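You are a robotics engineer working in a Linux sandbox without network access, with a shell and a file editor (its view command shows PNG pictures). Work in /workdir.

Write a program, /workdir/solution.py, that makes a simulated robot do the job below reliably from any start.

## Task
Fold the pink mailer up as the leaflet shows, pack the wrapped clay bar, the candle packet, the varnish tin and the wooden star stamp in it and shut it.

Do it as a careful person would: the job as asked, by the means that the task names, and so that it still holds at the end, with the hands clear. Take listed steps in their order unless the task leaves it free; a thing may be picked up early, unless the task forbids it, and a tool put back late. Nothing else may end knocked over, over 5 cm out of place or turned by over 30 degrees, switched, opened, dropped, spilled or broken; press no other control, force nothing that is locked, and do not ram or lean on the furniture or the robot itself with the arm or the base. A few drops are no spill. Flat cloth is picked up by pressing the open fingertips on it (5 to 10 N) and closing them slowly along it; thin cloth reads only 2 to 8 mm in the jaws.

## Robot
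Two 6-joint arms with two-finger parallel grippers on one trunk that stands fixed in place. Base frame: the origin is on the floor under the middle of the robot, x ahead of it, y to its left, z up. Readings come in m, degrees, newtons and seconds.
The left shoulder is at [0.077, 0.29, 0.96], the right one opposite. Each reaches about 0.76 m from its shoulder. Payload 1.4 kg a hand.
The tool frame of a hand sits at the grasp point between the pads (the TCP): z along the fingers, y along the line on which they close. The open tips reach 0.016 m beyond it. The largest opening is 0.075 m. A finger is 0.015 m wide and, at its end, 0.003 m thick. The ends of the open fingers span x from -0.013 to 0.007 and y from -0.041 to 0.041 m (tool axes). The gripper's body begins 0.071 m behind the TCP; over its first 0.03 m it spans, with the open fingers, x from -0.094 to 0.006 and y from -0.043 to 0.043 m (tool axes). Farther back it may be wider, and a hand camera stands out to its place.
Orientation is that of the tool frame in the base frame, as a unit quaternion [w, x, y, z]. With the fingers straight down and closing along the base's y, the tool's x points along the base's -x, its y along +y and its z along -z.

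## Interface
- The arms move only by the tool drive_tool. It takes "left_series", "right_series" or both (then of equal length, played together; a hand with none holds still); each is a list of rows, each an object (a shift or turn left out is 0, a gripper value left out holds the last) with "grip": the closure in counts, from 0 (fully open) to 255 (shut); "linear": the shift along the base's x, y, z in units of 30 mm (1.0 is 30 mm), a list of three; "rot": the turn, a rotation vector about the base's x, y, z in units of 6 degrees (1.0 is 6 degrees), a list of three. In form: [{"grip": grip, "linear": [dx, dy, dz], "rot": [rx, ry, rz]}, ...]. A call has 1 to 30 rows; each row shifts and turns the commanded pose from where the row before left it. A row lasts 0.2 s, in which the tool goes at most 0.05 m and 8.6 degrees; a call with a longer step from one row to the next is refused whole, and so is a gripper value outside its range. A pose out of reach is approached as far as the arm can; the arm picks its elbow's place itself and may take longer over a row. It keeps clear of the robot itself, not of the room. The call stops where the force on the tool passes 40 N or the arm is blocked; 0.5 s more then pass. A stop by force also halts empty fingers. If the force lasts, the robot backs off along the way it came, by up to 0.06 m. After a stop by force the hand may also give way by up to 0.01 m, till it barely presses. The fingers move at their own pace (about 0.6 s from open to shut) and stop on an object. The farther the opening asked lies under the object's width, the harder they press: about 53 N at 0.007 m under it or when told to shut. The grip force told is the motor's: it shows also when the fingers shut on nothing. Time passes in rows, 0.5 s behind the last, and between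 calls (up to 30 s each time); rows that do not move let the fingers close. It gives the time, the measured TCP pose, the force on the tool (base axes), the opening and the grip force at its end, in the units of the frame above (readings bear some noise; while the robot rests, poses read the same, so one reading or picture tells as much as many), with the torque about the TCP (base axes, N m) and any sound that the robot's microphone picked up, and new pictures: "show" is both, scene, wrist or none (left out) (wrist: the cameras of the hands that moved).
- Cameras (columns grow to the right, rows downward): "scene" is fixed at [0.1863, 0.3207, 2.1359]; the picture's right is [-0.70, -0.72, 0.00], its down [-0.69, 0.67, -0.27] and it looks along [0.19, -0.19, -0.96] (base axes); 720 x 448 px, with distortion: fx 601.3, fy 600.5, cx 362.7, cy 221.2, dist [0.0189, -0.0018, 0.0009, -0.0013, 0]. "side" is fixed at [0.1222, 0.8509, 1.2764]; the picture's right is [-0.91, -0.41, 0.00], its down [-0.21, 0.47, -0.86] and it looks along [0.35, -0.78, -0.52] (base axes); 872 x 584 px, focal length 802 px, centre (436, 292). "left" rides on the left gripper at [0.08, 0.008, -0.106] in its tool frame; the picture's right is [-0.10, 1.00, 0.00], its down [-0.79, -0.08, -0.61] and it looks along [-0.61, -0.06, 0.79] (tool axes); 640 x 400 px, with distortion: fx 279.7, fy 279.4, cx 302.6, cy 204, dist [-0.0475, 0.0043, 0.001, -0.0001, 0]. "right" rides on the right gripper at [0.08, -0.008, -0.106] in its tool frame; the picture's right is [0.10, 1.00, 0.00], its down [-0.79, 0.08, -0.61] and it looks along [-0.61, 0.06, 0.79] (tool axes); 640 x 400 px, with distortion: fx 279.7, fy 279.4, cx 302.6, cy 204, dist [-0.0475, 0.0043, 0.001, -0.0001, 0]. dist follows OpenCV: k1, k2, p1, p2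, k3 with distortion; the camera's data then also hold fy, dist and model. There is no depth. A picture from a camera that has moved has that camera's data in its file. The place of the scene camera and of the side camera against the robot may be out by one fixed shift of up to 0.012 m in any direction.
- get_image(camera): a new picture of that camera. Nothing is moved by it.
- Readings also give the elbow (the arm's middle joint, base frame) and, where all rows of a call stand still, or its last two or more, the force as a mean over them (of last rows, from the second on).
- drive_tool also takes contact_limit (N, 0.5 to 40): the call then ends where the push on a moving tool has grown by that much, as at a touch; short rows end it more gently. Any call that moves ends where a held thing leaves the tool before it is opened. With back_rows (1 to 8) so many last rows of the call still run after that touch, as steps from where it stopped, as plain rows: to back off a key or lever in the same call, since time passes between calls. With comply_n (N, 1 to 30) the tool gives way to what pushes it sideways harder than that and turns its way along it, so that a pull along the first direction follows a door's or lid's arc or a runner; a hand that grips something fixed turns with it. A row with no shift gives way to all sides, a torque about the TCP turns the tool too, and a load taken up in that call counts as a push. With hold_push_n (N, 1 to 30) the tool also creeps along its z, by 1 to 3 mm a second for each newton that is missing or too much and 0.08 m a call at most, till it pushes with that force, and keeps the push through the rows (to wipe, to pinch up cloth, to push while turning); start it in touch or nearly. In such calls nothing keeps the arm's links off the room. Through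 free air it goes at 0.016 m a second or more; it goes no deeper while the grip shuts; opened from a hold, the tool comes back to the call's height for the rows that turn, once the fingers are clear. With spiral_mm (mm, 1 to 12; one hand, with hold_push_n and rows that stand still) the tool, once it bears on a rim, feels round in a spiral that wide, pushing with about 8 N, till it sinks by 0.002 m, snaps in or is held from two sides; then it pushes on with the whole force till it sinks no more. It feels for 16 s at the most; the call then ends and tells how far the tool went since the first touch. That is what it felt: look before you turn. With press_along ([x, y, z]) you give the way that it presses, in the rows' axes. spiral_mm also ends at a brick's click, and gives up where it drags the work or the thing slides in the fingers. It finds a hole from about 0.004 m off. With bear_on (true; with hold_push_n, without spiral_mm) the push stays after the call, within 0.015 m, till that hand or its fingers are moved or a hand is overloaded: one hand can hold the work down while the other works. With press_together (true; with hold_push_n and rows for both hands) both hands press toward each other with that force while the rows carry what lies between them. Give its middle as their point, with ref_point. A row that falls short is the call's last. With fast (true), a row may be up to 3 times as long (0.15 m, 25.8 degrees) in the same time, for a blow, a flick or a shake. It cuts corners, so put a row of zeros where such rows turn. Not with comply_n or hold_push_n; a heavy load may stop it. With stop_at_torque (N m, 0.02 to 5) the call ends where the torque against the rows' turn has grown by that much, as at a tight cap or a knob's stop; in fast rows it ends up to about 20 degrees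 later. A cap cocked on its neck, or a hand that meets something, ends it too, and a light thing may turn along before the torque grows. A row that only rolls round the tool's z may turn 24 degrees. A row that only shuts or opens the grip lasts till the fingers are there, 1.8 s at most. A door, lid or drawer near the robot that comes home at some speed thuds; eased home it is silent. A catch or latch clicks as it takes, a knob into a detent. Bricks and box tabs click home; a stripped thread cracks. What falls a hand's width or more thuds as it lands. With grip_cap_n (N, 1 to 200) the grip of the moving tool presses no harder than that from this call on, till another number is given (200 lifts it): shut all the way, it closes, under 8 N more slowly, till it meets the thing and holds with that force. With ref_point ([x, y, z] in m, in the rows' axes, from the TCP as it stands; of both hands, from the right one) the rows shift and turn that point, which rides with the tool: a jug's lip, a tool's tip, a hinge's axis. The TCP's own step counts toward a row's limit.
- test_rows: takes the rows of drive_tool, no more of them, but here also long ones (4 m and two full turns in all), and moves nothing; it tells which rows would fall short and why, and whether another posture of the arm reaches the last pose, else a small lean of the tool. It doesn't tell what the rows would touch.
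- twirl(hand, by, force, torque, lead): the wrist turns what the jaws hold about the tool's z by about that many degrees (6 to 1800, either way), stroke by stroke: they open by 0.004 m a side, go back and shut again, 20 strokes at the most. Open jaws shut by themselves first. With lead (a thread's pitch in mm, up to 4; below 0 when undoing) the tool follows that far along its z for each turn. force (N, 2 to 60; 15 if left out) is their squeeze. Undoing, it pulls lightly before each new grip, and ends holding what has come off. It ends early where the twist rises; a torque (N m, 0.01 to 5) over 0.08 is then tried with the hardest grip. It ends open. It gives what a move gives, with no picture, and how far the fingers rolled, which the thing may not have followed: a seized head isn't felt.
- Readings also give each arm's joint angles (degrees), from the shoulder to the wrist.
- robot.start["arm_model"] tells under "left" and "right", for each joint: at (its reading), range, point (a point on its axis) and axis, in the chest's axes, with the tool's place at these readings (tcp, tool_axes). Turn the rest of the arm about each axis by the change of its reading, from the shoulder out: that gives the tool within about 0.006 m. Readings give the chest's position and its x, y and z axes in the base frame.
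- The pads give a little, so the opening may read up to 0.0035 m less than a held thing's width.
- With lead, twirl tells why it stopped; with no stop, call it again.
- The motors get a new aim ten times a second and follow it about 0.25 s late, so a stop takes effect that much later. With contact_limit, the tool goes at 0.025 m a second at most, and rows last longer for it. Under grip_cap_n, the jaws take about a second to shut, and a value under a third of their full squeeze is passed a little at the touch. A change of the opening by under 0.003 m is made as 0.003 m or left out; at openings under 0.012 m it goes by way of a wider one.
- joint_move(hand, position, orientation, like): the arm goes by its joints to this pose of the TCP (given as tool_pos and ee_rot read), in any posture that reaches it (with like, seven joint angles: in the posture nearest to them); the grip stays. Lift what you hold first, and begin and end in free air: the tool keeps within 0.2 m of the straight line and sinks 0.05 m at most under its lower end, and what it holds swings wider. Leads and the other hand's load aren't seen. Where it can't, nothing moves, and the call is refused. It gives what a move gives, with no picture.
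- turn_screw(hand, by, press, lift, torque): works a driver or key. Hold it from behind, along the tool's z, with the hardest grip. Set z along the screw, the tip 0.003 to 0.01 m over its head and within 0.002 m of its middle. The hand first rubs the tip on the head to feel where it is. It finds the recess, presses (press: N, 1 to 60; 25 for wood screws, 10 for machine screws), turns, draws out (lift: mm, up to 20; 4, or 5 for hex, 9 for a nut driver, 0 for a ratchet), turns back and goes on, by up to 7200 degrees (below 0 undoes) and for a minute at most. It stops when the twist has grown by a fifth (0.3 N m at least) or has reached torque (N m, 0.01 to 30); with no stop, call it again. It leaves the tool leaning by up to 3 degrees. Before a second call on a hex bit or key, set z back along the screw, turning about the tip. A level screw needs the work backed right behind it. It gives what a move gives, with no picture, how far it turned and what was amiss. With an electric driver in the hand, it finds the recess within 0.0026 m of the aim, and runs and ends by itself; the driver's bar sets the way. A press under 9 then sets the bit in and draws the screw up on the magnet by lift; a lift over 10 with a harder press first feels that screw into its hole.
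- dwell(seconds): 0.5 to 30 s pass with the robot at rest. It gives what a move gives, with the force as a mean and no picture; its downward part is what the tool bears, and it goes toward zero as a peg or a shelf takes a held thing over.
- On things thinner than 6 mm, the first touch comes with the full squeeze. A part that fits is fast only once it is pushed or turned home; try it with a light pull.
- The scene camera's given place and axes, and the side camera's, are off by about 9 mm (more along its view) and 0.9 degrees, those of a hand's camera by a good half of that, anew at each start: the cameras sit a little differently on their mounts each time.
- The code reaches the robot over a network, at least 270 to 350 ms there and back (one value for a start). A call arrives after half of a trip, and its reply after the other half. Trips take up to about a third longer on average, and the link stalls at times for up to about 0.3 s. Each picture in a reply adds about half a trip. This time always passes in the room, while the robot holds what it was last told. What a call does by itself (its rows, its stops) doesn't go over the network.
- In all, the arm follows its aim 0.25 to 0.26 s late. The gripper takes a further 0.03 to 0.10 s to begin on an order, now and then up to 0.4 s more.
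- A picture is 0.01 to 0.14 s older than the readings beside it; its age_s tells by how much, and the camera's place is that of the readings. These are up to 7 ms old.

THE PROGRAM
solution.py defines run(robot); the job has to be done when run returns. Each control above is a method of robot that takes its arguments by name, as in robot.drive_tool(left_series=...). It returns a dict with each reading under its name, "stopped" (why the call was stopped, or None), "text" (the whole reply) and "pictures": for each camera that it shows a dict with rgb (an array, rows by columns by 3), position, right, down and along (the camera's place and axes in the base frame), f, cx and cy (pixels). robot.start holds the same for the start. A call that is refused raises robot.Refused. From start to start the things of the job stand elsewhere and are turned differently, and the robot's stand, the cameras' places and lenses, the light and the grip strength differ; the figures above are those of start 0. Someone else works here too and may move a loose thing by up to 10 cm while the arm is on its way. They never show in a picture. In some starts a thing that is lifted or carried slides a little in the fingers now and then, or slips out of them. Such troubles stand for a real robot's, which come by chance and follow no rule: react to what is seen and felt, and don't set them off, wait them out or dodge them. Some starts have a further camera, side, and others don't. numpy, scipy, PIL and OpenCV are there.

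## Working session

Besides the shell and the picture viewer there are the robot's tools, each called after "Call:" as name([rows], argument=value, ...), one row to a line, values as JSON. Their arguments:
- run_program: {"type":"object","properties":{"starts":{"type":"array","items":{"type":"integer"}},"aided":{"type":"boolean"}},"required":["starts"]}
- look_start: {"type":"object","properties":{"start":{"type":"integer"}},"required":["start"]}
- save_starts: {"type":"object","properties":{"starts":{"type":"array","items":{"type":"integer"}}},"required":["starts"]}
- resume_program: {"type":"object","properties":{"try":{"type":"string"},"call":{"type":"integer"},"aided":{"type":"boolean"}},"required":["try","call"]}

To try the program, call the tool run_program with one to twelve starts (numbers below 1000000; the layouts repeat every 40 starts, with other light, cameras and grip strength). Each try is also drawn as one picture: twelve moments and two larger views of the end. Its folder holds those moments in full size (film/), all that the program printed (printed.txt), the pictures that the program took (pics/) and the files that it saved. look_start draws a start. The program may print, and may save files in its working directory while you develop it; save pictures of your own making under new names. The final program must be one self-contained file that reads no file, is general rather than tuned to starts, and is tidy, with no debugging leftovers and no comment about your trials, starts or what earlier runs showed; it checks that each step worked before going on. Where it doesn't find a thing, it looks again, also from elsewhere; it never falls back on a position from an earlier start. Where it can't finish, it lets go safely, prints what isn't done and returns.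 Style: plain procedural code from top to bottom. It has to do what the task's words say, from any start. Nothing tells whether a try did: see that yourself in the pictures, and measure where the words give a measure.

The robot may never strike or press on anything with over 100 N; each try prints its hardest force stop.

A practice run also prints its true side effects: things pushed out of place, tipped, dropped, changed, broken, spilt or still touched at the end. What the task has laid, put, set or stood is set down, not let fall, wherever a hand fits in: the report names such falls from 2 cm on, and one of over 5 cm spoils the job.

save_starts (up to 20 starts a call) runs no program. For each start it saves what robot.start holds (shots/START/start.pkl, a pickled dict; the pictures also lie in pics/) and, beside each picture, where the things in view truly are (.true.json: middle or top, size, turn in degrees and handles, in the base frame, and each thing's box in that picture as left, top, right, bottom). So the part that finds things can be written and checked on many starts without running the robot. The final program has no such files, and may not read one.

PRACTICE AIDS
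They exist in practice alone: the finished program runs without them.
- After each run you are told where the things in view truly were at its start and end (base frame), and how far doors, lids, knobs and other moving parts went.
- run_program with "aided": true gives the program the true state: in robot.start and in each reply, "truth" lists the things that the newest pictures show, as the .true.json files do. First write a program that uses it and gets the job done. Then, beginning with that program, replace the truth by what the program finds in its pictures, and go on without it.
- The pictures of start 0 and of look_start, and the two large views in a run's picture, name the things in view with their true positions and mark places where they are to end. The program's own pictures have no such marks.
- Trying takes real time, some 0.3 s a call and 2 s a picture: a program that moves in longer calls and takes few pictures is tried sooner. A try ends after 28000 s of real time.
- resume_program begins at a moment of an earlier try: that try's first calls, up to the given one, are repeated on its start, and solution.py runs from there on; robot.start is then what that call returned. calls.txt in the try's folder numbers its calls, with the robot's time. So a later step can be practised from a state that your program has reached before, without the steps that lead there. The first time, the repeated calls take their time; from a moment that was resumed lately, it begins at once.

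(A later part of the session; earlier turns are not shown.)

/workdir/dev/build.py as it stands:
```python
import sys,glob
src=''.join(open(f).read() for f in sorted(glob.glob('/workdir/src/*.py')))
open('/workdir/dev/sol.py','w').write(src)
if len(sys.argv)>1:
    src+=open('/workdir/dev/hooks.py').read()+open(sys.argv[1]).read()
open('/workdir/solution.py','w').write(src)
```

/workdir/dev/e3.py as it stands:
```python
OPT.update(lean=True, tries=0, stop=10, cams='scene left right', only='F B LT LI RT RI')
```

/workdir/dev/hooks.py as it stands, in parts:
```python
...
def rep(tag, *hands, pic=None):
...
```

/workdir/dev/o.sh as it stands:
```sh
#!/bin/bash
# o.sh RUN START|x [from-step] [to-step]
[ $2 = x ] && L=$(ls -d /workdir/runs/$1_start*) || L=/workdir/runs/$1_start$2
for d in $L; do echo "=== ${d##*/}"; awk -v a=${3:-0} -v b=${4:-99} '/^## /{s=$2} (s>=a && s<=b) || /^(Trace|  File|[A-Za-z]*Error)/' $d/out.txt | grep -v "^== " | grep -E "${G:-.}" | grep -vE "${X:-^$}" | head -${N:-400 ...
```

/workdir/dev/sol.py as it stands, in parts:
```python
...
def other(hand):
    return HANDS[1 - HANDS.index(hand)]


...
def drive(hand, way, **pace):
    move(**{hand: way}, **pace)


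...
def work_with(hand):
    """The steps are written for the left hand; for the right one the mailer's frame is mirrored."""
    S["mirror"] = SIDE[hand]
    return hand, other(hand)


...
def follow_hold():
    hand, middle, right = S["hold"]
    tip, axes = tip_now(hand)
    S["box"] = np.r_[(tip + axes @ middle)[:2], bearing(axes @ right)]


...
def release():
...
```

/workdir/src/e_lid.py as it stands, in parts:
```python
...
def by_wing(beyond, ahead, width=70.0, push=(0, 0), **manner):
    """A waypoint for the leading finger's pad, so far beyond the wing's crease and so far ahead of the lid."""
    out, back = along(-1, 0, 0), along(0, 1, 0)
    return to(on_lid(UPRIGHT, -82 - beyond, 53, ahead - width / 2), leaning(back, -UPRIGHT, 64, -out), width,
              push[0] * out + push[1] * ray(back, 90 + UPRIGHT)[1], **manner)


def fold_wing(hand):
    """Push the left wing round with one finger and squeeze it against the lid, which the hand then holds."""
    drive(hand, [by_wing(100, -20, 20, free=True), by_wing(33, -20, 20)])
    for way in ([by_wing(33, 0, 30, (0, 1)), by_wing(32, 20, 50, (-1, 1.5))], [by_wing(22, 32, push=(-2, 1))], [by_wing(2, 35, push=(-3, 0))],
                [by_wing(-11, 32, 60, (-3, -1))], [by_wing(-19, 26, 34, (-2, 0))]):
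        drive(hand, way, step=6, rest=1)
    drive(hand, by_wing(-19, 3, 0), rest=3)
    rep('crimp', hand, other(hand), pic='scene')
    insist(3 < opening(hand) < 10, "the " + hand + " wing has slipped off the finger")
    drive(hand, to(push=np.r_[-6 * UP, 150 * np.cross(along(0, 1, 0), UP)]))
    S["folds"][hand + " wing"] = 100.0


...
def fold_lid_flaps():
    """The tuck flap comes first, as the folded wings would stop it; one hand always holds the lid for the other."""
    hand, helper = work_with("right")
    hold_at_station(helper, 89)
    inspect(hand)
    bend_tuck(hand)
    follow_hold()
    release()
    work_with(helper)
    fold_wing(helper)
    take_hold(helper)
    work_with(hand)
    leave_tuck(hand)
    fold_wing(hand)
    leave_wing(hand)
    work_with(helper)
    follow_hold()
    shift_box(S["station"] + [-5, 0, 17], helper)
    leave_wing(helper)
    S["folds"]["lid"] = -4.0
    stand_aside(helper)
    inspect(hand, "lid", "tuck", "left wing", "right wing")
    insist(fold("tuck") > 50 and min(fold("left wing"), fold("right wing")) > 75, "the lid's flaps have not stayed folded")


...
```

```bash
cd /workdir
W=230 dev/o.sh 074 0 10 16; W=230 G="ear|inspect|Setback|##|nudge|raised" dev/o.sh 074 9 7 8
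```

```text
=== 074_start0
## 10 lock_side left
[286] inspect v16 err[0.8 -0.9 0.5] F-7 RBE-11 || [433.8 3.3 -89.3] F=90 B=87 LID=-29 LFE=91 LBE=90 LO=32 RFE=90 RBE=90 RO=90 RT=87 RI=94
 ! 294 drive_tool stopped in row 8 (left hand): the held thing left the tool
[297] roll |l [-84 2 23] e[0 2 5] F[0 1 -3] w23.4 | dM[-0.1 0.8 0.5] LI=62 LO=90 RT=87 RI=94 RO=90 LT=98 LFE=90 LBE=90 RBE=90 F=90
[299] shut |l [-90 2 24] e[1 2 6] F[1 1 -2] w8.6 | dM[-0.1 -0.2 0.5] LI=110 LO=90 RT=87 RI=94 RO=90 LT=70 LFE=90 LBE=90 RBE=90 F=90
[303] slide |l [-91 0 22] e[0 0 10] F[2 2 -21] w8.6 | dM[-0.1 -0.2 0.5] LI=110 LO=90 RT=87 RI=94 RO=90 LT=70 LFE=90 LBE=90 RBE=90 F=90
[308] seat |l [-93 -5 61] e[-4 -5 0] F[0 1 -21] w0.0 | dM[-0.1 -0.2 0.5] RT=87 LT=70 RI=94 RO=90 RBE=90 LI=108 LO=90 LFE=90 LBE=90
[316] inspect v17 err[-0.3 1.1 -0.4] F-7 RFE-9 RBE-14 LFE-6 LBE-6 LT+23 LI-15 || [434.8 2.2 -89.3] F=90 B=87 LID=-29 LFE=90 LBE=90 LO=90 LT=70 LI=108 RFE=90 RBE=90 RO=90 RT=87 RI=94 SUBST
Setback: the left wall's tabs have not clicked home
 at lock_side:1751
[317] setback |l [-112 -43 167] e[1 0 0] F[0 0 -1] w74.9 |r [471 -183 240] e[1 -2 0] F[-1 0 0] w29.9 | dM[0 0 0] LT=70 LFE=90 LI=108 LO=90 LBE=90 F=90 LID=-29 B=87
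[324] inspect v18 err[0.7 2 -0.7] F-8 LFE-6 LBE-7 || [434.8 2.2 -89.3] F=90 B=87 LID=-29 LFE=90 LBE=90 LO=90 LT=70 LI=108 RFE=90 RBE=90 RO=90 RT=87 RI=94
[331] inspect v19 err[0.6 1.9 -0.7] F-8 LFE-8 LBE-9 || [434.8 2.2 -89.3] F=90 B=87 LID=-29 LFE=90 LBE=90 LO=90 LT=70 LI=108 RFE=90 RBE=90 RO=90 RT=85 RI=95
[340] roll |l [-83 -2 16] e[1 -2 -2] F[0 1 -1] w23.8 | dM[-2.9 0.6 -0.7] LI=87 RT=86 LO=89 RI=95 RO=90 LFE=89 LT=77 LBE=89 RBE=90 F=90
[342] shut |l [-88 -2 17] e[2 -1 -1] F[0 0 1] w8.3 | dM[-2.9 0.6 -0.7] LO=90 LI=110 RT=86 RI=95 RO=90 LFE=90 LT=70 LBE=90 RBE=90 F=90
 ! 345 drive_tool heard: click, click
[346] slide |l [-89 -4 14] e[1 -3 2] F[0 2 -17] w9.4 | dM[-2.9 0.6 -0.7] LO=90 LI=100 RT=86 RI=95 RO=90 LFE=90 LT=80 LBE=90 RBE=90 F=90
[351] seat |l [-90 -3 59] e[-1 -3 -2] F[0 0 -19] w0.0 | dM[-2.9 0.6 -0.7] RT=86 LT=89 RI=95 RO=90 RBE=90 LO=90 LI=92 LFE=90 LBE=90
[359] inspect v20 err[0.2 1.4 -0.7] LID+6 F-8 LFE-8 LBE-9 RT-12 || [434.8 1.2 -89.3] F=90 B=89 LID=-29 LFE=90 LBE=90 LO=90 LT=88 LI=92 RFE=90 RBE=90 RO=90 RT=86 RI=95
## 11 pack clay bar
[366] inspect v21 err[0.2 0.6 -0.8] LID+6 F-8 LFE-8 LBE-8 RT-16 || [434.8 1.2 -89.3] F=90 B=89 LID=-29 LFE=90 LBE=90 LO=90 LT=88 LI=92 RFE=90 RBE=90 RO=90 RT=86 RI=95
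[367] item v22 clay bar left [546 460.7 -47.4] err[7.6 2 -1.1]
[369] down |l [-461 112 10] e[0 1 2] F[-1 1 -6] w74.9 | 
[371] grip |l [-461 112 9] e[-1 1 1] F[-1 1 -5] w61.6 | 
[373] carried |l [-30 25 36] e[-3 -2 -2] F[1 1 -3] w61.6 | 
[374] set |l [-29 26 13] e[-3 -2 2] F[1 1 -7] w61.6 | 
[379] packed clay bar [-27.9 23.6] -1 true [-29.6 21.5 12 ] 0
## 12 pack candle packet
[386] inspect v23 err[0.3 2.4 -0.9] LID+6 F-8 LFE-8 LBE-8 RT-13 || [435.8 1.2 -89.3] F=90 B=89 LID=-33 LFE=90 LBE=90 LO=90 LT=88 LI=92 RFE=90 RBE=90 RO=90 RT=86 RI=95
[387] item v24 candle packet left [392.2 399 61.6] err[5.2 1.4 -1 ]
[389] down |l [-395 -45 7] e[-1 -2 -1] F[1 1 -7] w72.7 | 
[391] grip |l [-395 -44 6] e[-1 -1 -1] F[1 1 -6] w59.8 | 
 ! 392 drive_tool stopped in row 6 (left hand): the held thing left the tool
[394] carried |l [-27 -25 37] e[0 -1 1] F[1 1 -6] w0.0 | 
Setback: the candle packet has slipped out of the jaws
 at pack:1961>put_in:1264>carry:1211
[395] setback |l [-27 -25 37] e[0 -1 1] F[1 1 -6] w0.0 |r [472 -178 239] e[-2 -3 -1] F[-1 0 0] w29.9 | dM[-2.4 0.3 -0.9] F=90 LFE=90 LI=92 LT=88 LO=90 LBE=90 B=89 RI=95 RT=84 RO=90
[405] inspect v25 err[0.4 2.4 -1 ] LID+6 F-7 LFE-8 LBE-8 RT-11 RI-6 || [435.8 1.2 -89.3] F=90 B=89 LID=-33 LFE=90 LBE=90 LO=90 LT=88 LI=92 RFE=90 RBE=90 RO=90 RT=84 RI=95
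[411] inspect v26 err[0.4 1.8 -1 ] F-8 LFE-8 LBE-8 RT-12 RI-7 || [435.8 1.2 -89.3] F=90 B=89 LID=-33 LFE=90 LBE=90 LO=90 LT=88 LI=92 RFE=90 RBE=90 RO=90 RT=84 RI=95
[412] item v27 candle packet left [397.3 396.4 64.3] err[5.2 0.9 -1.3]
[414] down |l [-393 -39 6] e[-2 -1 -1] F[1 1 -8] w74.9 | 
[416] grip |l [-393 -39 6] e[-1 -1 -1] F[1 1 -7] w59.8 | 
[417] carried |l [-28 -22 36] e[-1 1 0] F[1 0 -5] w59.8 | 
[418] set |l [-30 -26 7] e[-3 -3 0] F[1 0 -7] w59.8 | 
[423] packed candle packet [-30 -27.2] -2 true [-32 -27 12] -180
## 13 pack varnish tin
[430] inspect v28 err[0.2 -2.3 -0 ] F-6 RFE-6 LFE-8 LBE-9 RT-12 RI-7 || [434.8 2.2 -90.3] F=90 B=89 LID=-33 LFE=90 LBE=90 LO=90 LT=88 LI=92 RFE=90 RBE=90 RO=90 RT=84 RI=95
[431] item v29 varnish tin right [492.9 -398.5 0.8] err[-1.6 1.6 -0 ]
[433] down |r [398 62 7] e[2 -1 0] F[-1 2 -6] w66.6 | 
[435] grip |r [398 62 6] e[2 -1 -1] F[0 1 -5] w38.2 | 
[436] carried |r [41 25 36] e[2 -1 0] F[-1 1 -4] w38.2 | 
[437] set |r [42 23 8] e[4 -3 0] F[-1 1 -6] w38.2 | 
[442] packed varnish tin [47.3 22.2] 75 true [45.4 21.2 12 ] 124
## 14 pack star stamp
[449] inspect v30 err[-0.2 -2.2 -0.6] F-7 RFE-8 RBE-6 LFE-9 LBE-9 RT-12 RI-7 || [434.8 -1.8 -89.3] F=90 B=89 LID=-33 LFE=90 LBE=90 LO=90 LT=88 LI=92 RFE=90 RBE=90 RO=90 RT=84 RI=95
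[450] item v31 star stamp right [398.2 -346.7 -36 ] err[-2.6 -0.1 -0.7]
[452] down |r [344 -36 5] e[-1 -2 -2] F[1 1 -6] w61.9 | 
[454] grip |r [344 -36 5] e[0 -2 -2] F[1 1 -6] w33.5 | 
[455] carried |r [40 -25 35] e[1 -1 0] F[-1 1 -6] w33.5 | 
[456] set |r [42 -26 7] e[3 -2 0] F[-1 1 -8] w33.5 | 
[461] packed star stamp [44.4 -25.8] 89 true [44.6 -25.8 12 ] 0
## 15 fold_lid_flaps
[465] pinch front wall |l [-49 -56 26] e[1 1 0] F[-1 0 2] w2.2 | 
[472] inspect v32 err[2.1 -2.4 -0.6] RFE-7 RBE-7 LFE-9 LBE-11 RT-12 RI-7 || [425.8 1.3 -89.3] F=89 B=89 LID=-33 LFE=90 LBE=90 LO=90 LT=88 LI=92 RFE=90 RBE=90 RO=90 RT=84 RI=95
[475] pinch tuck flap |r [43 117 172] e[3 6 1] F[-2 3 -2] w2.2 | 
[477] tuck |r [41 109 133] e[1 -2 -12] F[-2 1 -6] w2.2 |l [-53 -58 25] e[-2 2 -1] F[0 -1 -10] w2.2 | dM[3.4 1.1 -0.6] F=89 TK=131 LI=92 LO=90 LT=88 LID=-51 B=90 RT=84 RBE=90
[480] lid |r [42 24 174] e[2 1 1] F[-4 3 -7] w2.2 |l [-54 -59 24] e[-2 1 -1] F[0 -1 -10] w2.2 | dM[2.4 2.1 0.4] F=89 TK=79 LI=92 LO=90 LT=88 LID=-3 RT=84 B=91
[492] crimp |l [-67 56 119] e[-4 9 7] F[1 -1 -2] w2.2 |r [47 20 172] e[1 -4 -2] F[-4 4 -8] w2.2 | dM[-0.9 -14.4 -1.5] LW=3 TK=67 LT=88 LID=10 LI=92 LO=90 RT=84 B=91 RI=96
Setback: the left wing has slipped off the finger
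 at fold_lid_flaps:1832>fold_wing:1813
[493] setback |l [-67 56 119] e[-4 9 7] F[1 -1 -2] w2.2 |r [47 20 172] e[1 -4 -2] F[-4 4 -8] w2.2 | dM[-0.9 -14.4 -1.5] LW=3 TK=67 LT=88 LID=10 LI=92 LO=90 RT=84 B=91 RI=96
stopped early
=== 074_start9
## 7 fold_ears right
[160] inspect v10 err[0 -1.2 -0.5] || [424.6 0.6 -89.7] F=81 B=66 LID=-26 LBE=-3
[164] ear |r [55 -49 30] e[-2 -8 0] F[-1 -2 -2] w0.0 | dM[1.2 0 -0.5] RFE=172 F=81 RBE=-3 B=66
[170] ear |r [56 54 39] e[-1 13 10] F[-3 4 -7] w0.0 | dM[1.2 0 0.5] RBE=144 F=81 B=48 RFE=94
[178] raised |r [92 -2 93] e[-2 -2 1] F[-4 2 -2] w0.0 |l [-57 -62 20] e[-6 -3 -5] F[4 2 -20] w2.0 | dM[3.3 -2.9 -0.5] RI=5 RT=6 F=81 RO=88 RFE=94 RBE=88
[182] inspect v11 err[0.6 -0 -0.3] RO-43 || [427.6 2.7 -89.7] F=81 B=54 LID=-26 LBE=-3 RFE=94 RBE=88 RO=88 SUBST
## 8 fold_ears left
[193] inspect v12 err[-1.5 2.3 -0.5] RBE+8 RO+42 || [428.6 -0.3 -89.7] F=80 B=58 LID=-26 LBE=-3 RFE=93 RBE=77 RO=42 SUBST
[197] ear |l [-54 -46 32] e[3 -4 3] F[2 -2 -4] w0.0 | dM[-1.9 -3 2 ] LFE=172 RFE=93 F=80 RO=42 RBE=77 LBE=-3
[203] ear |l [-56 59 45] e[1 18 15] F[5 6 -9] w0.0 | dM[-0.9 -3 2 ] RFE=93 LBE=29 F=80 B=68 LFE=94 RO=42 LID=-29
[208] nudge |l [-81 68 30] e[-5 3 0] F[3 -3 0] w0.0 | dM[0 -2 1] t1 LBE=33 RFE=93 F=82 RO=40 LFE=94 RBE=88 B=92
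[215] raised |l [-91 -2 96] e[2 -2 4] F[3 2 -1] w0.0 |r [49 -58 22] e[2 1 -4] F[0 0 -14] w2.0 | dM[-0.9 -4 1 ] LI=6 LT=8 RFE=93 F=80 LO=87 LFE=94 RO=40 LBE=87 RBE=77
[219] inspect v13 err[-0.5 0.7 0.2] LBE-37 LO-45 || [432.6 -1.2 -90.7] F=80 B=51 LID=-29 LFE=94 LBE=87 LO=87 RFE=93 RBE=77 RO=40 SUBST
```

```bash
cd /workdir && cat src/b_see.py src/b_things.py
```

```text
# ---------------------------------------------------------------- cameras

def view_of(name, picture):
    """A picture with its lens, and the best known place and axes of its camera."""
    view = dict(name=name, rgb=picture["rgb"].astype(np.float32), lens=np.array(picture.get("dist", [0.0] * 5)),
                focus=np.array([picture["f"], picture.get("fy", picture["f"])]),
                centre=np.array([picture["cx"], picture["cy"]]))
    if name in HANDS:
        view["q"] = read_joints(name)
        view["pose"] = camera_pose(S[name], view["q"])
    else:
        view["pose"] = S["cameras"].get(name) or (
            np.array(picture["position"]) * 1000, square_up(np.c_[picture["right"], picture["down"], picture["along"]]))
    view["hidden"] = hidden_by_arms(view)
    smooth = cv2.GaussianBlur(view["rgb"], (0, 0), 0.7) + 3
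    smooth *= table_colour(view, smooth) ** -1 * 128
    red, green, blue = np.moveaxis(smooth, 2, 0)
    view.update(pink=red - green, grey=smooth.mean(2), tint=np.log(np.dstack([red, blue]) / green[..., None]))
    clear = (view["grey"] > 60) & (view["tint"][..., 0] < 0.13) & (view["hidden"] == 0)
    view["pinkness"] = is_pink(view).astype(np.float32) - clear     # 0 on what may hide the mailer
    return view


def hidden_by_arms(view):
    mask = np.zeros(view["rgb"].shape[:2], np.uint8)
    for hand in HANDS:
        for *centre, radius in balls(S[hand], read_joints(hand), S["reply"][hand + "_width"] * 1000) if hand != view["name"] else []:
            ahead = (centre - view["pose"][0]) @ view["pose"][1]
            if ahead[2] > max(40, 0.5 * np.hypot(*ahead[:2])):
                cv2.circle(mask, project(view, centre).astype(int).tolist(), int((radius + 12) * view["focus"][0] / ahead[2]), 1, -1)
    return mask


def table_colour(view, rgb):
    """The usual colour of the bare table in a picture; all colours are taken relative to it."""
    spots = np.mgrid[300:640:8, -520:520:8, TABLE:TABLE + 1].reshape(3, -1).T
    pixels = project(view, spots)[None]
    colours = sample(rgb, pixels)[0][sample(view["hidden"], pixels, 1)[0] == 0]
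    colours = colours[(colours.min(1) > 45) & (colours[:, 0] < 1.3 * colours[:, 1])]
    return np.median(colours, 0) if len(colours) > 30 else np.full(3, 128, np.float32)


def look(name):
    return view_of(name, call("get_image", camera=name)["pictures"][name])


def project(view, points, pose=None):
    place, axes = pose or view["pose"]
    c = (np.asarray(points, float) - place) @ axes
    depth = np.maximum(c[..., 2], 1.0)
    x, y = c[..., 0] / depth, c[..., 1] / depth
    k1, k2, p1, p2 = view["lens"][:4]
    r = np.minimum(x * x + y * y, 4.0)
    k = 1 + k1 * r + k2 * r * r
    return np.stack([x * k + 2 * p1 * x * y + p2 * (r + 2 * x * x),
                     y * k + p1 * (r + 2 * y * y) + 2 * p2 * x * y], -1) * view["focus"] + view["centre"]


def sample(image, pixels, outside=0.0):
    pixels = np.asarray(pixels, np.float32)
    return cv2.remap(image, pixels[..., 0], pixels[..., 1], cv2.INTER_LINEAR, borderValue=(outside,) * 3)


def fit(errors, x, rounds=3, soft=1.0, plain=0):
    """Least squares that ignores outliers, except among the last `plain` errors; gives x and its covariance."""
    x = np.array(x, float)
    for _ in range(rounds):
        now = errors(x)
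        slopes = np.array([errors(x + 0.01 * e) - now for e in np.eye(len(x))]).T / 0.01
        step = np.zeros(len(x))
        for widen in (4, 2, 1, 1):
            weight = 1 / np.sqrt(1 + ((now + slopes @ step) / soft / widen) ** 2)
            weight[len(now) - plain:] = 1
            weighted = slopes * weight[:, None]
            normal = weighted.T @ weighted + 1e-9 * np.eye(len(x))
            step = -np.linalg.solve(normal, weighted.T @ (now * weight))
        x += step
    return x, np.linalg.inv(normal)


# ---------------------------------------------------------------- the mailer in a picture

def along_edges(corners, gap=4.0):
    """Points along the longer sides of a polygon, and the side's direction at each."""
    points, ways = [], []
    for a, b in zip(corners, np.roll(corners, -1, 0)):
        length = np.linalg.norm(b - a)
        if length >= 7:
            count, way = max(1, int((length - 3) / gap)), (b - a) / length
            points += [a + way * (1.5 + (i + 0.5) * (length - 3) / count) for i in range(count)]
            ways += [way] * count
    return flat(points), flat(ways)


RIMS = {name: along_edges(panel[3]) for name, panel in PANELS.items()}


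def rims(poses, eye):
    """Points along the edges of all panels, on the faces that are turned to the eye, and the edges' directions."""
    points, ways = [], []
    for name, (rim, way) in RIMS.items():
        axes, shift = poses[name]
        face = np.clip(8 * axes[:, 2] @ unit(eye - shift - axes @ rim[0]), -1, 1) * CARD / 2
        points.append((rim + face * UP) @ axes.T + shift)
        ways.append(way @ axes.T)
    return np.vstack(points), np.vstack(ways)


def draw(poses, shape, to_pixels):
    """The mailer's silhouette."""
    mask = np.zeros(shape, np.uint8)
    for name, panel in PANELS.items():
        corners = to_pixels(flat(panel[3]) @ poses[name][0].T + poses[name][1]).clip(-4000, 4000)
        cv2.fillPoly(mask, [np.round(corners * 8).astype(np.int32)], 1, shift=3)
    return mask


def silhouette(view, poses, pose=None):
    return draw(poses, view["grey"].shape, lambda points: project(view, points, pose))


def meet_edges(view, poses, pose, reach):
    """For the points of the rims that lie on the silhouette: the nearest step from pink to not pink across it."""
    points, ways = rims(poses, pose[0])
    pixels = project(view, points, pose)
    way = project(view, points + ways, pose) - pixels
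    across = np.c_[way[:, 1], -way[:, 0]] / (np.linalg.norm(way, axis=1)[:, None] + 1e-9)
    ahead = (points - pose[0]) @ pose[1]
    slack = 1.5 + 1.5 * view["focus"][0] / np.maximum(ahead[:, 2], 50)
    cover = sample(silhouette(view, poses, pose), pixels + np.array([-1, 1])[:, None, None] * slack[:, None] * across).astype(int)
    index = np.nonzero((cover[0] != cover[1]) & (np.hypot(ahead[:, 0], ahead[:, 1]) < 1.6 * ahead[:, 2]))[0]
    if len(index) == 0:
        return index, pixels[index], across[index]
    pixels, across = pixels[index], (across * (cover[0] - cover[1])[:, None])[index]
    offsets = np.arange(-reach - 4, reach + 4.01, 0.5)
    line = pixels[:, None] + offsets[None, :, None] * across[:, None]
    pink, grey = sample(view["pink"], line), sample(view["grey"], line)
    drop = pink[:, 6:-10] - pink[:, 10:-6]
    clean = (pink[:, 2:-14] > 18) & (pink[:, 14:-2] < 0.45 * pink[:, 2:-14]) & (grey[:, 16:] > 0.42 * grey[:, :-16])
    offsets = offsets[8:-8]
    score = np.where(clean, drop, 0) * (1 - 0.3 * np.abs(offsets) / reach)
    best, rows = np.clip(score.argmax(1), 1, len(offsets) - 2), np.arange(len(index))
    a, b, c = drop[rows, best - 1], drop[rows, best], drop[rows, best + 1]
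    found = pixels + (offsets[best] + 0.5 * np.clip(0.5 * (a - c) / np.minimum(a - 2 * b + c, -1e-3), -1, 1))[:, None] * across
    good = (score[rows, best] > 7) & ((found > 4) & (found < np.array(view["pink"].shape[::-1]) - 5)).all(1)
    good &= sample(view["hidden"], found[None])[0] == 0
    return index[good], found[good], across[good]


def misses(view, points, met, pose=None):
    index, found, across = met
    return ((project(view, points[index], pose) - found) * across).sum(1)


def fit_camera(view, box, reaches, spread):
    """Turn and shift a camera till the flat blank fits its picture; gives the pose and the edges met, or None."""
    poses, (place, axes), x = panel_poses(box, {}), view["pose"], np.zeros(6)
    points = rims(poses, place)[0]
    for reach in reaches:
        met = meet_edges(view, poses, (place + x[3:], turn(x[:3]) @ axes), reach)
        if len(met[0]) < 30:
            return None

        def errors(x):
            return np.r_[misses(view, points, met, (place + x[3:], turn(x[:3]) @ axes)), x / spread * reach / 2]
        x = fit(errors, x, 1, max(0.4, reach / 6), 6)[0]
    close = np.abs(errors(x)[:-6]) < 1
    if close.sum() < max(60, 0.7 * len(close)):
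        return None
    return (place + x[3:], turn(x[:3]) @ axes), tuple(part[close] for part in met)


def pixel_size(view, box):
    return np.linalg.norm(placed(box, [0, 0, 30]) - view["pose"][0]) / view["focus"][0]


def fit_mailer(views, box, folds, reaches=(20, 13, 8, 5, 3.5)):
    """Move the mailer and its bent creases till its outline fits the pictures; gives both, or None."""
    guess = np.r_[box, list(folds.values())]
    x, spread = guess, np.r_[40, 40, 20, np.full(len(folds), 8.0)]
    sizes = [pixel_size(view, box) for view in views]
    for reach in reaches:
        poses = panel_poses(x[:3], dict(zip(folds, x[3:])))
        met = [meet_edges(view, poses, view["pose"], max(2, round(reach / size))) for view, size in zip(views, sizes)]
        if sum(len(edges[0]) for edges in met) < 40:
            return None

        def errors(x):
            poses = panel_poses(x[:3], dict(zip(folds, x[3:])))
            return np.concatenate([misses(view, rims(poses, view["pose"][0])[0], edges) * size / (0.8 + 0.25 * size)
                                   for view, edges, size in zip(views, met, sizes)] + [4 * (x - guess) / spread])
        x = fit(errors, x, 1, max(0.8, reach / 6), len(x))[0]
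    return (x[:3], dict(zip(folds, x[3:]))) if (np.abs(errors(x)[:-len(x)]) < 2).mean() > 0.6 else None


def from_above(view, image, gap, height, outside=0.0):
    """The table as a map: rows run along x and columns along y."""
    xs, ys = np.arange(-50, 1000, gap), np.arange(-800, 800, gap)
    grid = np.stack(np.meshgrid(xs, ys, [TABLE + height], indexing="ij"), -1)[:, :, 0]
    return sample(image.astype(np.float32), project(view, grid), outside), xs, ys


def is_pink(view):
    red, blue = np.moveaxis(view["tint"], 2, 0)
    return (red > 0.17) & (blue > -0.15 - 0.1 * red) & (blue < 0.75 * red) & (view["grey"] > 35)


def is_table(view):
    return (np.abs(view["tint"]).max(2) < 0.085) & (view["grey"] > 70) & (view["grey"] < 175)


def search_mailer(view, folds, near, turns, gap=6.0):
    """The pose in which the mailer best covers what is pink, among those turned so far from a given one."""
    chart, xs, ys = from_above(view, view["pinkness"], gap, 0)
    half, eye, best = int(330 / gap), view["pose"][0], (-np.inf, None)
    chart = cv2.copyMakeBorder(chart, half, half, half, half, cv2.BORDER_CONSTANT)

    def shadow(points):
        cast = eye + (points - eye) * (eye[2] - TABLE) / np.maximum(eye[2] - points[:, 2:], 20)
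        return (cast[:, :2] - near[:2])[:, ::-1] / gap + half
    for angle in near[2] + np.array(turns):
        shape = draw(panel_poses([*near[:2], angle], folds), (2 * half + 1,) * 2, shadow).astype(np.float32)
        match = cv2.matchTemplate(chart, shape - 0.3 * cv2.dilate(shape, np.ones((7, 7))), cv2.TM_CCORR)
        i, j = np.unravel_index(match.argmax(), match.shape)
        best = max(best, (match[i, j], (xs[i], ys[j], wrap(angle))))
    return np.array(best[1], float)


def disagreement(views, box, folds):
    """The area of table that the mailer would cover in this state, less the pink that it would."""
    poses = panel_poses(box, folds)
    return -np.mean([view["pinkness"][silhouette(view, poses) > 0].sum() * pixel_size(view, box) ** 2 for view in views])


def try_creases(views, box, folds, names):
    """Try each of these creases at all its angles, and keep what fits clearly better than the one expected."""
    for name in names:
        expected = folds.get(name, 0.0)
        angle = min([expected, *range(-66 if name == "lid" else -6, 130, 6)],
                    key=lambda a: disagreement(views, box, {**folds, name: a}) + 3 * abs(a - expected))
        folds = {**folds, name: angle}
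    return folds


# ---------------------------------------------------------------- calibration

FINGER_CORNERS = np.array([[6.3, -39.0, 15.8], [6.3, 39.0, 15.8]])


def find_fingertip(grey, guess):
    """The peak of the dark finger near a pixel."""
    left, top = int(guess[0]) - 40, int(guess[1]) - 45
    patch = cv2.resize(grey[top:top + 95, left:left + 80], None, fx=4, fy=4)
    dark, light = np.percentile(patch, 6), np.percentile(patch, 65)
    count, labels, stats, _ = cv2.connectedComponentsWithStats((patch < (dark + light) / 2).astype(np.uint8))
    if count < 2 or light < 1.5 * dark:
        return None
    finger = 1 + np.argmax(stats[1:, cv2.CC_STAT_AREA])
    peak = stats[finger, cv2.CC_STAT_TOP]
    columns = np.nonzero(labels[peak + 4:peak + 12] == finger)[1]
    if peak < 2 or not 3 < len(columns) / 32 < 12:
        return None
    return np.array([left + (columns.mean() + 0.5) / 4 - 0.5, top + (peak + 1) / 4 - 0.5])


def mounted(arm, cal):
    return arm["mount"][0] + cal[15:18], turn(cal[12:15]) @ arm["mount"][1]


def find_fingertips(hand, views):
    """The open fingertips' pixels; the brightest of several pictures has a clean background."""
    grey = np.max([view["grey"] for view in views], 0)
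    tips = [find_fingertip(grey, guess) for guess in project(views[0], FINGER_CORNERS, S[hand]["mount"])]
    return None if tips[0] is None or tips[1] is None else np.array(tips)


def calibrate(sightings, box):
    """Fit both arms' errors and the flat blank's pose to the edges that the hands' cameras met.

    Sightings from before the blank was last moved count with the pose that it had then."""
    rim = rims(panel_poses((0, 0, 0), {}), [0, 0, 1e5])[0] - TABLE * UP

    def errors(x):
        parts, cals = [], dict(zip(HANDS, (x[:18], x[18:36])))
        for view, met, then in S["sightings"] + sightings:
            pose = camera_pose(S[view["name"]], view["q"], cals[view["name"]])
            parts.append(misses(view, placed(x[36:] if then is None else then, rim), met, pose) * np.sqrt(12 / len(met[0])))
        for hand, (view, pixels) in S["fingertips"].items():
            parts.append((project(view, FINGER_CORNERS, mounted(S[hand], cals[hand])) - pixels).ravel() / 0.4)
        return np.concatenate(parts + [x[:18] / CAL_SPREAD, x[18:36] / CAL_SPREAD])
    x = fit(errors, np.r_[S["left"]["cal"], S["right"]["cal"], box], 2, 2.0, 36 + 4 * len(S["fingertips"]))[0]
    S["left"]["cal"], S["right"]["cal"] = x[:18], x[18:36]
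    return x[36:]


# ---------------------------------------------------------------- the table and what is on it

GRID = 5.0


def chart(views, test):
    """The share of the pictures in which each place on the table passes a test."""
    votes = sum(from_above(view, np.dstack([test(view), np.ones_like(view["hidden"])]) * (view["hidden"] == 0)[..., None], GRID, 0)[0]
                for view in views)
    return votes[..., 0] / np.maximum(votes[..., 1], 0.5), votes[..., 1] > 0.5


def cells(points):
    """Column and row in a chart."""
    return np.round((np.asarray(points)[..., 1::-1] + [800, 50]) / GRID).astype(np.int32)


def places(mask):
    return np.argwhere(mask) * GRID - [50, 800]


def footprint(box, margin, folds=None):
    mask = draw(panel_poses(box, folds or {}), (int(1050 / GRID), int(1600 / GRID)), cells)
    return cv2.distanceTransform(1 - mask, cv2.DIST_L2, 5) * GRID <= margin


def find_table(views, box):
    """Note the table's near edge, and how much bare table there is about each place."""
    share, seen = chart(views, is_table)
    blank = footprint(box, 12)
    middle = slice(*cells([[0, box[1] - 450], [0, box[1] + 450]])[:, 0].clip(0))
    counted = (seen & ~blank)[:, middle]
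    rows = (share[:, middle] * counted).sum(1) / np.maximum(counted.sum(1), 20)
    near = max(range(*cells([[130, 0], [placed(box, [0, 55, 0])[0] - 40, 0]])[:, 1]), key=lambda i: rows[i:i + 10].mean() ** 3 - rows[i - 4:i].mean() ** 3)
    S["edge"] = near * GRID - 50
    bare = cv2.medianBlur(((share > 0.45) | blank).astype(np.uint8), 5)
    for item in S["items"].values():
        cv2.circle(bare, cells(item).tolist(), int(60 / GRID), 1, -1)
    bare[:near] = 0
    S["bare"] = cv2.distanceTransform(bare, cv2.DIST_L2, 5) * GRID


def find_leaflet(view, box):
    """Note where the leaflet stands, by the lowest of its pink drawings; False where they are not seen."""
    pink = (chart([view], is_pink)[0] > 0.6) & ~footprint(box, 12)
    points = places(cv2.morphologyEx(pink.astype(np.uint8), cv2.MORPH_OPEN, np.ones((3, 3))))
    points = points[(points[:, 0] > box[0] + 100) & (np.abs(points[:, 1] - box[1]) < 500)]
    if len(points) < 150:
        return False
    cream = np.log(view["grey"]) - 2 * view["tint"][..., 1]
    lines, feet = np.mgrid[-4:5:8, -180:181:10, 0:1].reshape(3, 2, -1).transpose(1, 2, 0), []
    for angle in range(-20, 21):
        depth, across = (points @ about_z(angle)[:2, :2]).T
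        across = across[depth < depth.min() + 70]
        feet += [(*about_z(angle)[:2, :2] @ [depth.min() - gap, (across.min() + across.max()) / 2], angle) for gap in range(6, 36, 4)]
    S["leaflet"] = np.array(max(feet, key=lambda foot: np.diff(sample(cream, project(view, placed(foot, lines))), axis=0).clip(-0.3, 0.3).sum()))
    S["fixtures"] = placed(S["leaflet"], [(0.45 * way, y, 0.89 * way) for way in range(0, 321, 20) for y in range(-220, 221, 20)])
    return True


COMPASS = np.array([about_z(angle)[:2, 0] for angle in range(0, 360, 15)])


def on_level(view, pixel, height):
    """The point at a height over the table that a pixel shows."""
    ideal = cv2.undistortPoints(np.array([[(pixel - view["centre"]) / view["focus"]]], float), np.eye(3), view["lens"])[0, 0]
    place, sight = view["pose"][0], view["pose"][1] @ np.r_[ideal, 1]
    return place + sight * (TABLE + height - place[2]) / min(sight[2], -1e-3)


def hulls_of(mask):
    joined = cv2.morphologyEx(mask.astype(np.uint8), cv2.MORPH_CLOSE, np.ones((5, 5)))
    hulls = [cv2.convexHull(contour)[:, 0] for contour in cv2.findContours(joined, cv2.RETR_EXTERNAL, cv2.CHAIN_APPROX_SIMPLE)[0]]
    return [hull for hull in hulls if cv2.contourArea(hull) > 50]


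def find_item(view, name, near, within, floor=0.0):
    """The pose of a thing that the picture shows whole, no further than that from a place; or None."""
    tint, labelled = np.array(ITEMS[name][4]), ITEMS[name][5]
    strength = view["tint"] @ tint * (view["grey"] > 22)
    strength *= strength > 0.85 * np.linalg.norm(view["tint"], axis=2)
    patches = [(hull, coloured) for coloured in (strength > 0.12, strength > 0.24) for hull in hulls_of(coloured)]
    shape, best = np.vstack([flat(item_outline(name)) + (floor + z) * UP for z in ITEMS[name][2:4]]), (np.inf, None)
    for hull, coloured in patches:
        middle = on_level(view, (hull.min(0) + hull.max(0)) / 2, floor + 12)
        if np.linalg.norm(middle[:2] - near[:2]) > within or middle[0] < 120:
            continue
        expected = cv2.contourArea(cv2.convexHull(project(view, placed([*middle[:2], 0], shape)).astype(np.float32)))
        filled = coloured[cv2.fillConvexPoly(np.zeros_like(view["hidden"]), hull, 1) > 0].mean()
        if not 0.5 < cv2.contourArea(hull) / expected < 1.8 or (filled > 0.9 if labelled else filled < 0.7):
            continue
        spans = (hull @ COMPASS.T).max(0) + 0.3
        pixel = np.linalg.norm(middle - view["pose"][0]) / view["focus"][0]

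        def errors(x):
            return np.r_[(project(view, placed(x, shape)) @ COMPASS.T).max(0) + x[3] - spans, 2 * x[3], 0.003 * x[2]]
        start = min(([*middle[:2], angle, 0] for angle in range(-90, 90, 15)), key=lambda x: np.square(errors(x)).sum())
        x = fit(errors, start, 4, 1.0, 2)[0]
        misfit = np.sqrt(np.mean(errors(x) ** 2)) / (0.7 + 1.0 / pixel)
        if misfit < 1:
            best = min(best, (misfit + np.linalg.norm(x[:2] - near[:2]) / 500, x[:3]), key=lambda found: found[0])
    return best[1]
```

```bash
cd /workdir && grep "^== 1[0-9]" runs/074_start0/out.txt && python3 - <<'E'
import re
p='src/e_lid.py'; s=open(p).read()
s=s.replace('''    follow_hold()
    release()
    work_with(helper)
    fold_wing(helper)''','''    follow_hold()
    release()
    rep('released', hand, helper, pic='scene')
    work_with(helper)
    fold_wing(helper)''')
s=s.replace('''    drive(hand, [by_wing(100, -20, 20, free=True), by_wing(33, -20, 20)])
''','''    drive(hand, by_wing(100, -20, 20, free=True))
    rep('near', hand, other(hand), pic='scene')
    drive(hand, by_wing(33, -20, 20))
    rep('behind', hand, other(hand), pic='scene')
''')
s=s.replace('''        drive(hand, way, step=6, rest=1)
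    drive(hand, by_wing(-19, 3, 0), rest=3)''','''        drive(hand, way, step=6, rest=1)
        rep('wing', hand, other(hand), pic='scene')
    drive(hand, by_wing(-19, 3, 0), rest=3)''')
open(p,'w').write(s)
E
echo "OPT.update(lean=True, tries=0, cams='scene side', only='F B LID TK LW RW')" > dev/e3.py; python3 dev/build.py dev/e3.py; ls runs/074_start0/pics | tail -5
```

```text
== 10 call 279 clock 620 cpu 40
== 11 call 360 clock 783 cpu 48
== 12 call 380 clock 823 cpu 49
== 13 call 424 clock 906 cpu 54
== 14 call 443 clock 946 cpu 56
== 15 call 462 clock 984 cpu 57
508_scene.png
520_scene.json
520_scene.png
521_scene.json
521_scene.png
```

Call:
resume_program(try="074_start0", call=462, aided=true)

```text
start 0: the program ran to its end; ended at 1053 s after 51 calls; force stops 1, the hardest at 40 N; side effects: kit box lid is still touched; kit box flap is still touched; kit box left dust is still touched; picture: runs/078_start0/film.png
truly, at the start (base frame, m): pink mailer middle [0.428, 0.015, 0.741], turned -51.0 degrees; wrapped clay bar middle [0.538, 0.466, 0.749], turned -46.0 degrees; pink mailer inside top [0.432, 0.018, 0.743], turned -51.0 degrees; candle packet middle [0.451, 0.301, 0.749], turned -18.0 degrees; varnish tin middle [0.582, -0.219, 0.749], turned -3.0 degrees; wooden star stamp middle [0.405, -0.34, 0.749], turned -125.0 degrees; pink mailer left wall top middle [0.33, 0.136, 0.741], turned to 0.0 degrees (shut 90.0, open 0.0); pink mailer left inner wall middle [0.309, 0.161, 0.741], turned to 0.0 degrees (shut 90.0, open 0.0); pink mailer left outer wall middle [0.351, 0.111, 0.741], turned to -0.0 degrees (shut 90.0, open 0.0); pink mailer left front ear middle [0.29, 0.051, 0.741], turned to -0.0 degrees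 (shut 90.0, open 0.0); pink mailer left back ear middle [0.421, 0.158, 0.741], turned to 0.0 degrees (shut 90.0, open 0.0); pink mailer front wall middle [0.362, -0.039, 0.741], turned to 0.0 degrees (shut 90.0, open 0.0); pink mailer back wall middle [0.495, 0.07, 0.741], turned to -0.0 degrees (shut 90.0, open 0.0); pink mailer left lid wing middle [0.495, 0.204, 0.741], turned to 0.0 degrees (shut 90.0, open 0.0); pink mailer right front ear middle [0.436, -0.127, 0.741], turned to -0.0 degrees (shut 90.0, open 0.0); pink mailer lid middle [0.56, 0.123, 0.741], turned to -0.0 degrees (shut 90.0, open 0.0)
truly, at the end (base frame, m): pink mailer middle [0.444, 0.011, 0.741], turned -88.0 degrees; wrapped clay bar middle [0.457, 0.043, 0.752], turned -87.0 degrees; pink mailer inside top [0.448, 0.011, 0.743], turned -88.0 degrees; candle packet middle [0.411, 0.043, 0.752], turned 89.0 degrees; varnish tin middle [0.459, -0.033, 0.752], turned 37.0 degrees; wooden star stamp middle [0.414, -0.034, 0.752], turned -88.0 degrees; pink mailer left lid wing middle [0.484, 0.116, 0.855], turned to 3.4 degrees (shut 90.0, open 0.0); pink mailer tuck flap middle [0.452, 0.011, 0.913], turned to 66.1 degrees (shut 90.0, open 0.0); pink mailer left wall top middle [0.441, 0.101, 0.801], turned to 87.5 degrees (shut 90.0, open 0.0); pink mailer lid middle [0.488, 0.012, 0.854], turned to 10.6 degrees (shut 90.0, open 0.0); pink mailer right lid wing middle [0.491, -0.091, 0.855], turned to 0.1 degrees (shut 90.0, open 0.0); pink mailer left back ear middle [0.472, 0.102, 0.769], turned to 89.5 degrees (shut 90.0, open 0.0); pink mailer left inner wall middle [0.441, 0.097, 0.772], turned to 91.8 degrees (shut 90.0, open 0.0); pink mailer left outer wall middle [0.441, 0.105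, 0.771], turned to 89.5 degrees (shut 90.0, open 0.0); pink mailer right wall top middle [0.447, -0.079, 0.801], turned to 83.7 degrees (shut 90.0, open 0.0); pink mailer left front ear middle [0.409, 0.1, 0.77], turned to 89.5 degrees (shut 90.0, open 0.0)
truly, parts that move: pink mailer left wall top turns from 90 (shut) to 0 (open) degrees: 0 at the start, 0 to 99.4 on the way, 87.5 at the end; pink mailer left inner wall turns from 90 (shut) to 0 (open) degrees: 0 at the start, 0 to 110.3 on the way, 91.8 at the end; pink mailer left outer wall turns from 90 (shut) to 0 (open) degrees: -0 at the start, -0 to 90.4 on the way, 89.5 at the end; pink mailer left front ear turns from 90 (shut) to 0 (open) degrees: -0 at the start, -13.5 to 172 on the way, 89.5 at the end; pink mailer left back ear turns from 90 (shut) to 0 (open) degrees: 0 at the start, -8 to 143.4 on the way, 89.5 at the end; pink mailer front wall turns from 90 (shut) to 0 (open) degrees: 0 at the start, 0 to 141.3 on the way, 89.3 at the end; pink mailer back wall turns from 90 (shut) to 0 (open) degrees: -0 at the start, -0 to 141.5 on the way, 90.6 at the end; pink mailer left lid wing turns from 90 (shut) to 0 (open) degrees: 0 at the start, 0 to 38.7 on the way, 3.4 at the end
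```

```bash
cd /workdir && W=230 dev/o.sh 078 0; ls runs/078_start0/pics | tr '\n' ' '
```

```text
=== 078_start0
restored /workdir/runs/074_start0/ck_15_984.0.pkl
## 15 fold_lid_flaps
[465] pinch front wall |l [-50 -58 24] e[0 -1 -2] F[-1 -1 3] w2.2 | 
[472] inspect v32 err[1.4 -2.1 -0.6] RFE-7 LFE-9 LBE-12 RT-12 || [424.8 2.3 -89.3] F=89 B=89 LFE=90 LBE=90 LO=90 LT=88 LI=92 RFE=90 RT=84
[475] pinch tuck flap |r [43 116 173] e[3 5 2] F[-2 3 -2] w2.2 | 
[478] tuck |r [42 109 133] e[2 -2 -11] F[-2 2 -6] w2.2 |l [-54 -59 22] e[-4 0 -3] F[-1 -1 -8] w2.2 | dM[3 0 -1] F=89 B=90 LID=-50 TK=130
[482] lid |r [43 24 174] e[3 1 0] F[-4 3 -7] w2.2 |l [-54 -59 22] e[-4 -1 -3] F[0 -1 -9] w2.2 | dM[2 1 0] F=89 LID=-3 TK=79
[487] released |r [47 26 174] e[3 1 0] F[-4 3 -7] w2.2 |l [-43 -48 129] e[3 8 4] F[-2 -2 3] w36.4 | dM[-2 -1 0] F=89 LID=-3 TK=79
[490] near |l [-183 78 118] e[-1 -1 1] F[0 1 1] w20.2 |r [47 25 174] e[3 1 0] F[-3 2 -7] w2.2 | dM[-1 -1 0] LID=-3 TK=79
[493] behind |l [-123 78 115] e[-8 -2 -2] F[4 2 -3] w20.2 |r [48 27 174] e[5 2 0] F[-2 0 -6] w2.2 | dM[-3 0 0] LID=-4 TK=80
[496] wing |l [-116 60 116] e[-2 5 2] F[3 -1 -2] w49.7 |r [49 27 174] e[5 2 0] F[-2 1 -6] w2.2 | dM[-3 0 0] LID=-4 TK=80 LW=39
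[499] wing |l [-101 46 110] e[3 -7 -3] F[2 1 0] w69.8 |r [48 26 174] e[4 1 0] F[-2 0 -6] w2.2 | dM[-3 1 0] LID=-3 TK=80 LW=18
[502] wing |l [-78 47 116] e[6 -3 3] F[2 1 -2] w69.8 |r [48 26 174] e[4 1 0] F[-2 0 -6] w2.2 | dM[-3 1 0] LID=-3 TK=80 LW=18
[505] wing |l [-65 51 120] e[6 3 8] F[3 1 -2] w59.8 |r [48 26 174] e[4 1 0] F[-2 1 -6] w2.2 | dM[-3 1 0] LID=-3 TK=80 LW=18
[508] wing |l [-63 49 119] e[0 8 7] F[4 0 -4] w33.8 |r [48 26 174] e[4 1 0] F[-2 1 -6] w2.2 | dM[-3 1 0] LID=-3 TK=80 LW=18
[511] crimp |l [-68 57 119] e[-5 10 7] F[2 -1 -2] w2.2 |r [46 20 172] e[2 -4 -2] F[-4 4 -7] w2.2 | dM[0 -18 -2] LID=11 TK=66 LW=3
Setback: the left wing has slipped off the finger
 at fold_lid_flaps:1865>fold_wing:1845
[513] setback |l [-68 57 119] e[-5 10 7] F[2 -1 -2] w2.2 |r [46 20 172] e[2 -4 -2] F[-4 4 -7] w2.2 | dM[0 -18 -2] LID=11 TK=66 LW=3
stopped early
525_right.json 525_right.png 527_scene.json 527_scene.png 528_side.json 528_side.png 533_scene.json 533_scene.png 534_side.json 534_side.png 537_scene.json 537_scene.png 538_side.json 538_side.png 542_scene.json 542_scene.png 543_side.json 543_side.png 545_scene.json 545_scene.png 546_side.json 546_side.png 548_scene.json 548_scene.png 549_side.json 549_side.png 551_scene.json 551_scene.png 552_side.json 552_side.png 554_scene.json 554_scene.png 555_side.json 555_side.png 557_scene.json 557_scene.png 558_side.json 558_side.png 560_scene.json 560_scene.png 561_side.json 561_side.png 563_scene.json 563_scene.png 564_side.json 564_side.png 566_scene.json 566_scene.png 567_side.json 567_side.png 568_scene.json 568_scene.png 569_side.json 569_side.png 
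```

```bash
cd /workdir && cat dev/mosaic.py | head -30; cd runs/078_start0/pics && python3 ../../../dev/mosaic.py /workdir/tmp/m.png 3 1.5 300,130,620,400 546_side.png 549_side.png 552_side.png 555_side.png 558_side.png 567_side.png
```

```text
import sys,cv2,numpy as np
# usage: out cols scale [crop x0,y0,x1,y1 or -] files...
out,cols,sc,crop=sys.argv[1],int(sys.argv[2]),float(sys.argv[3]),sys.argv[4]
ims=[]
for f in sys.argv[5:]:
    im=cv2.imread(f)
    if crop!='-':
        a=[int(x) for x in crop.split(',')]; im=im[a[1]:a[3],a[0]:a[2]]
    im=cv2.resize(im,None,fx=sc,fy=sc,interpolation=cv2.INTER_AREA if sc<1 else cv2.INTER_CUBIC)
    cv2.putText(im,f.split('/')[-1][:-4],(4,16),0,0.55,(0,255,255),1,cv2.LINE_AA); ims.append(im)
H=max(i.shape[0] for i in ims);W=max(i.shape[1] for i in ims)
ims=[cv2.copyMakeBorder(i,0,H-i.shape[0],0,W-i.shape[1],0) for i in ims]
while len(ims)%cols: ims.append(np.zeros_like(ims[0]))
cv2.imwrite(out,np.vstack([np.hstack(ims[i:i+cols]) for i in range(0,len(ims),cols)]))
```

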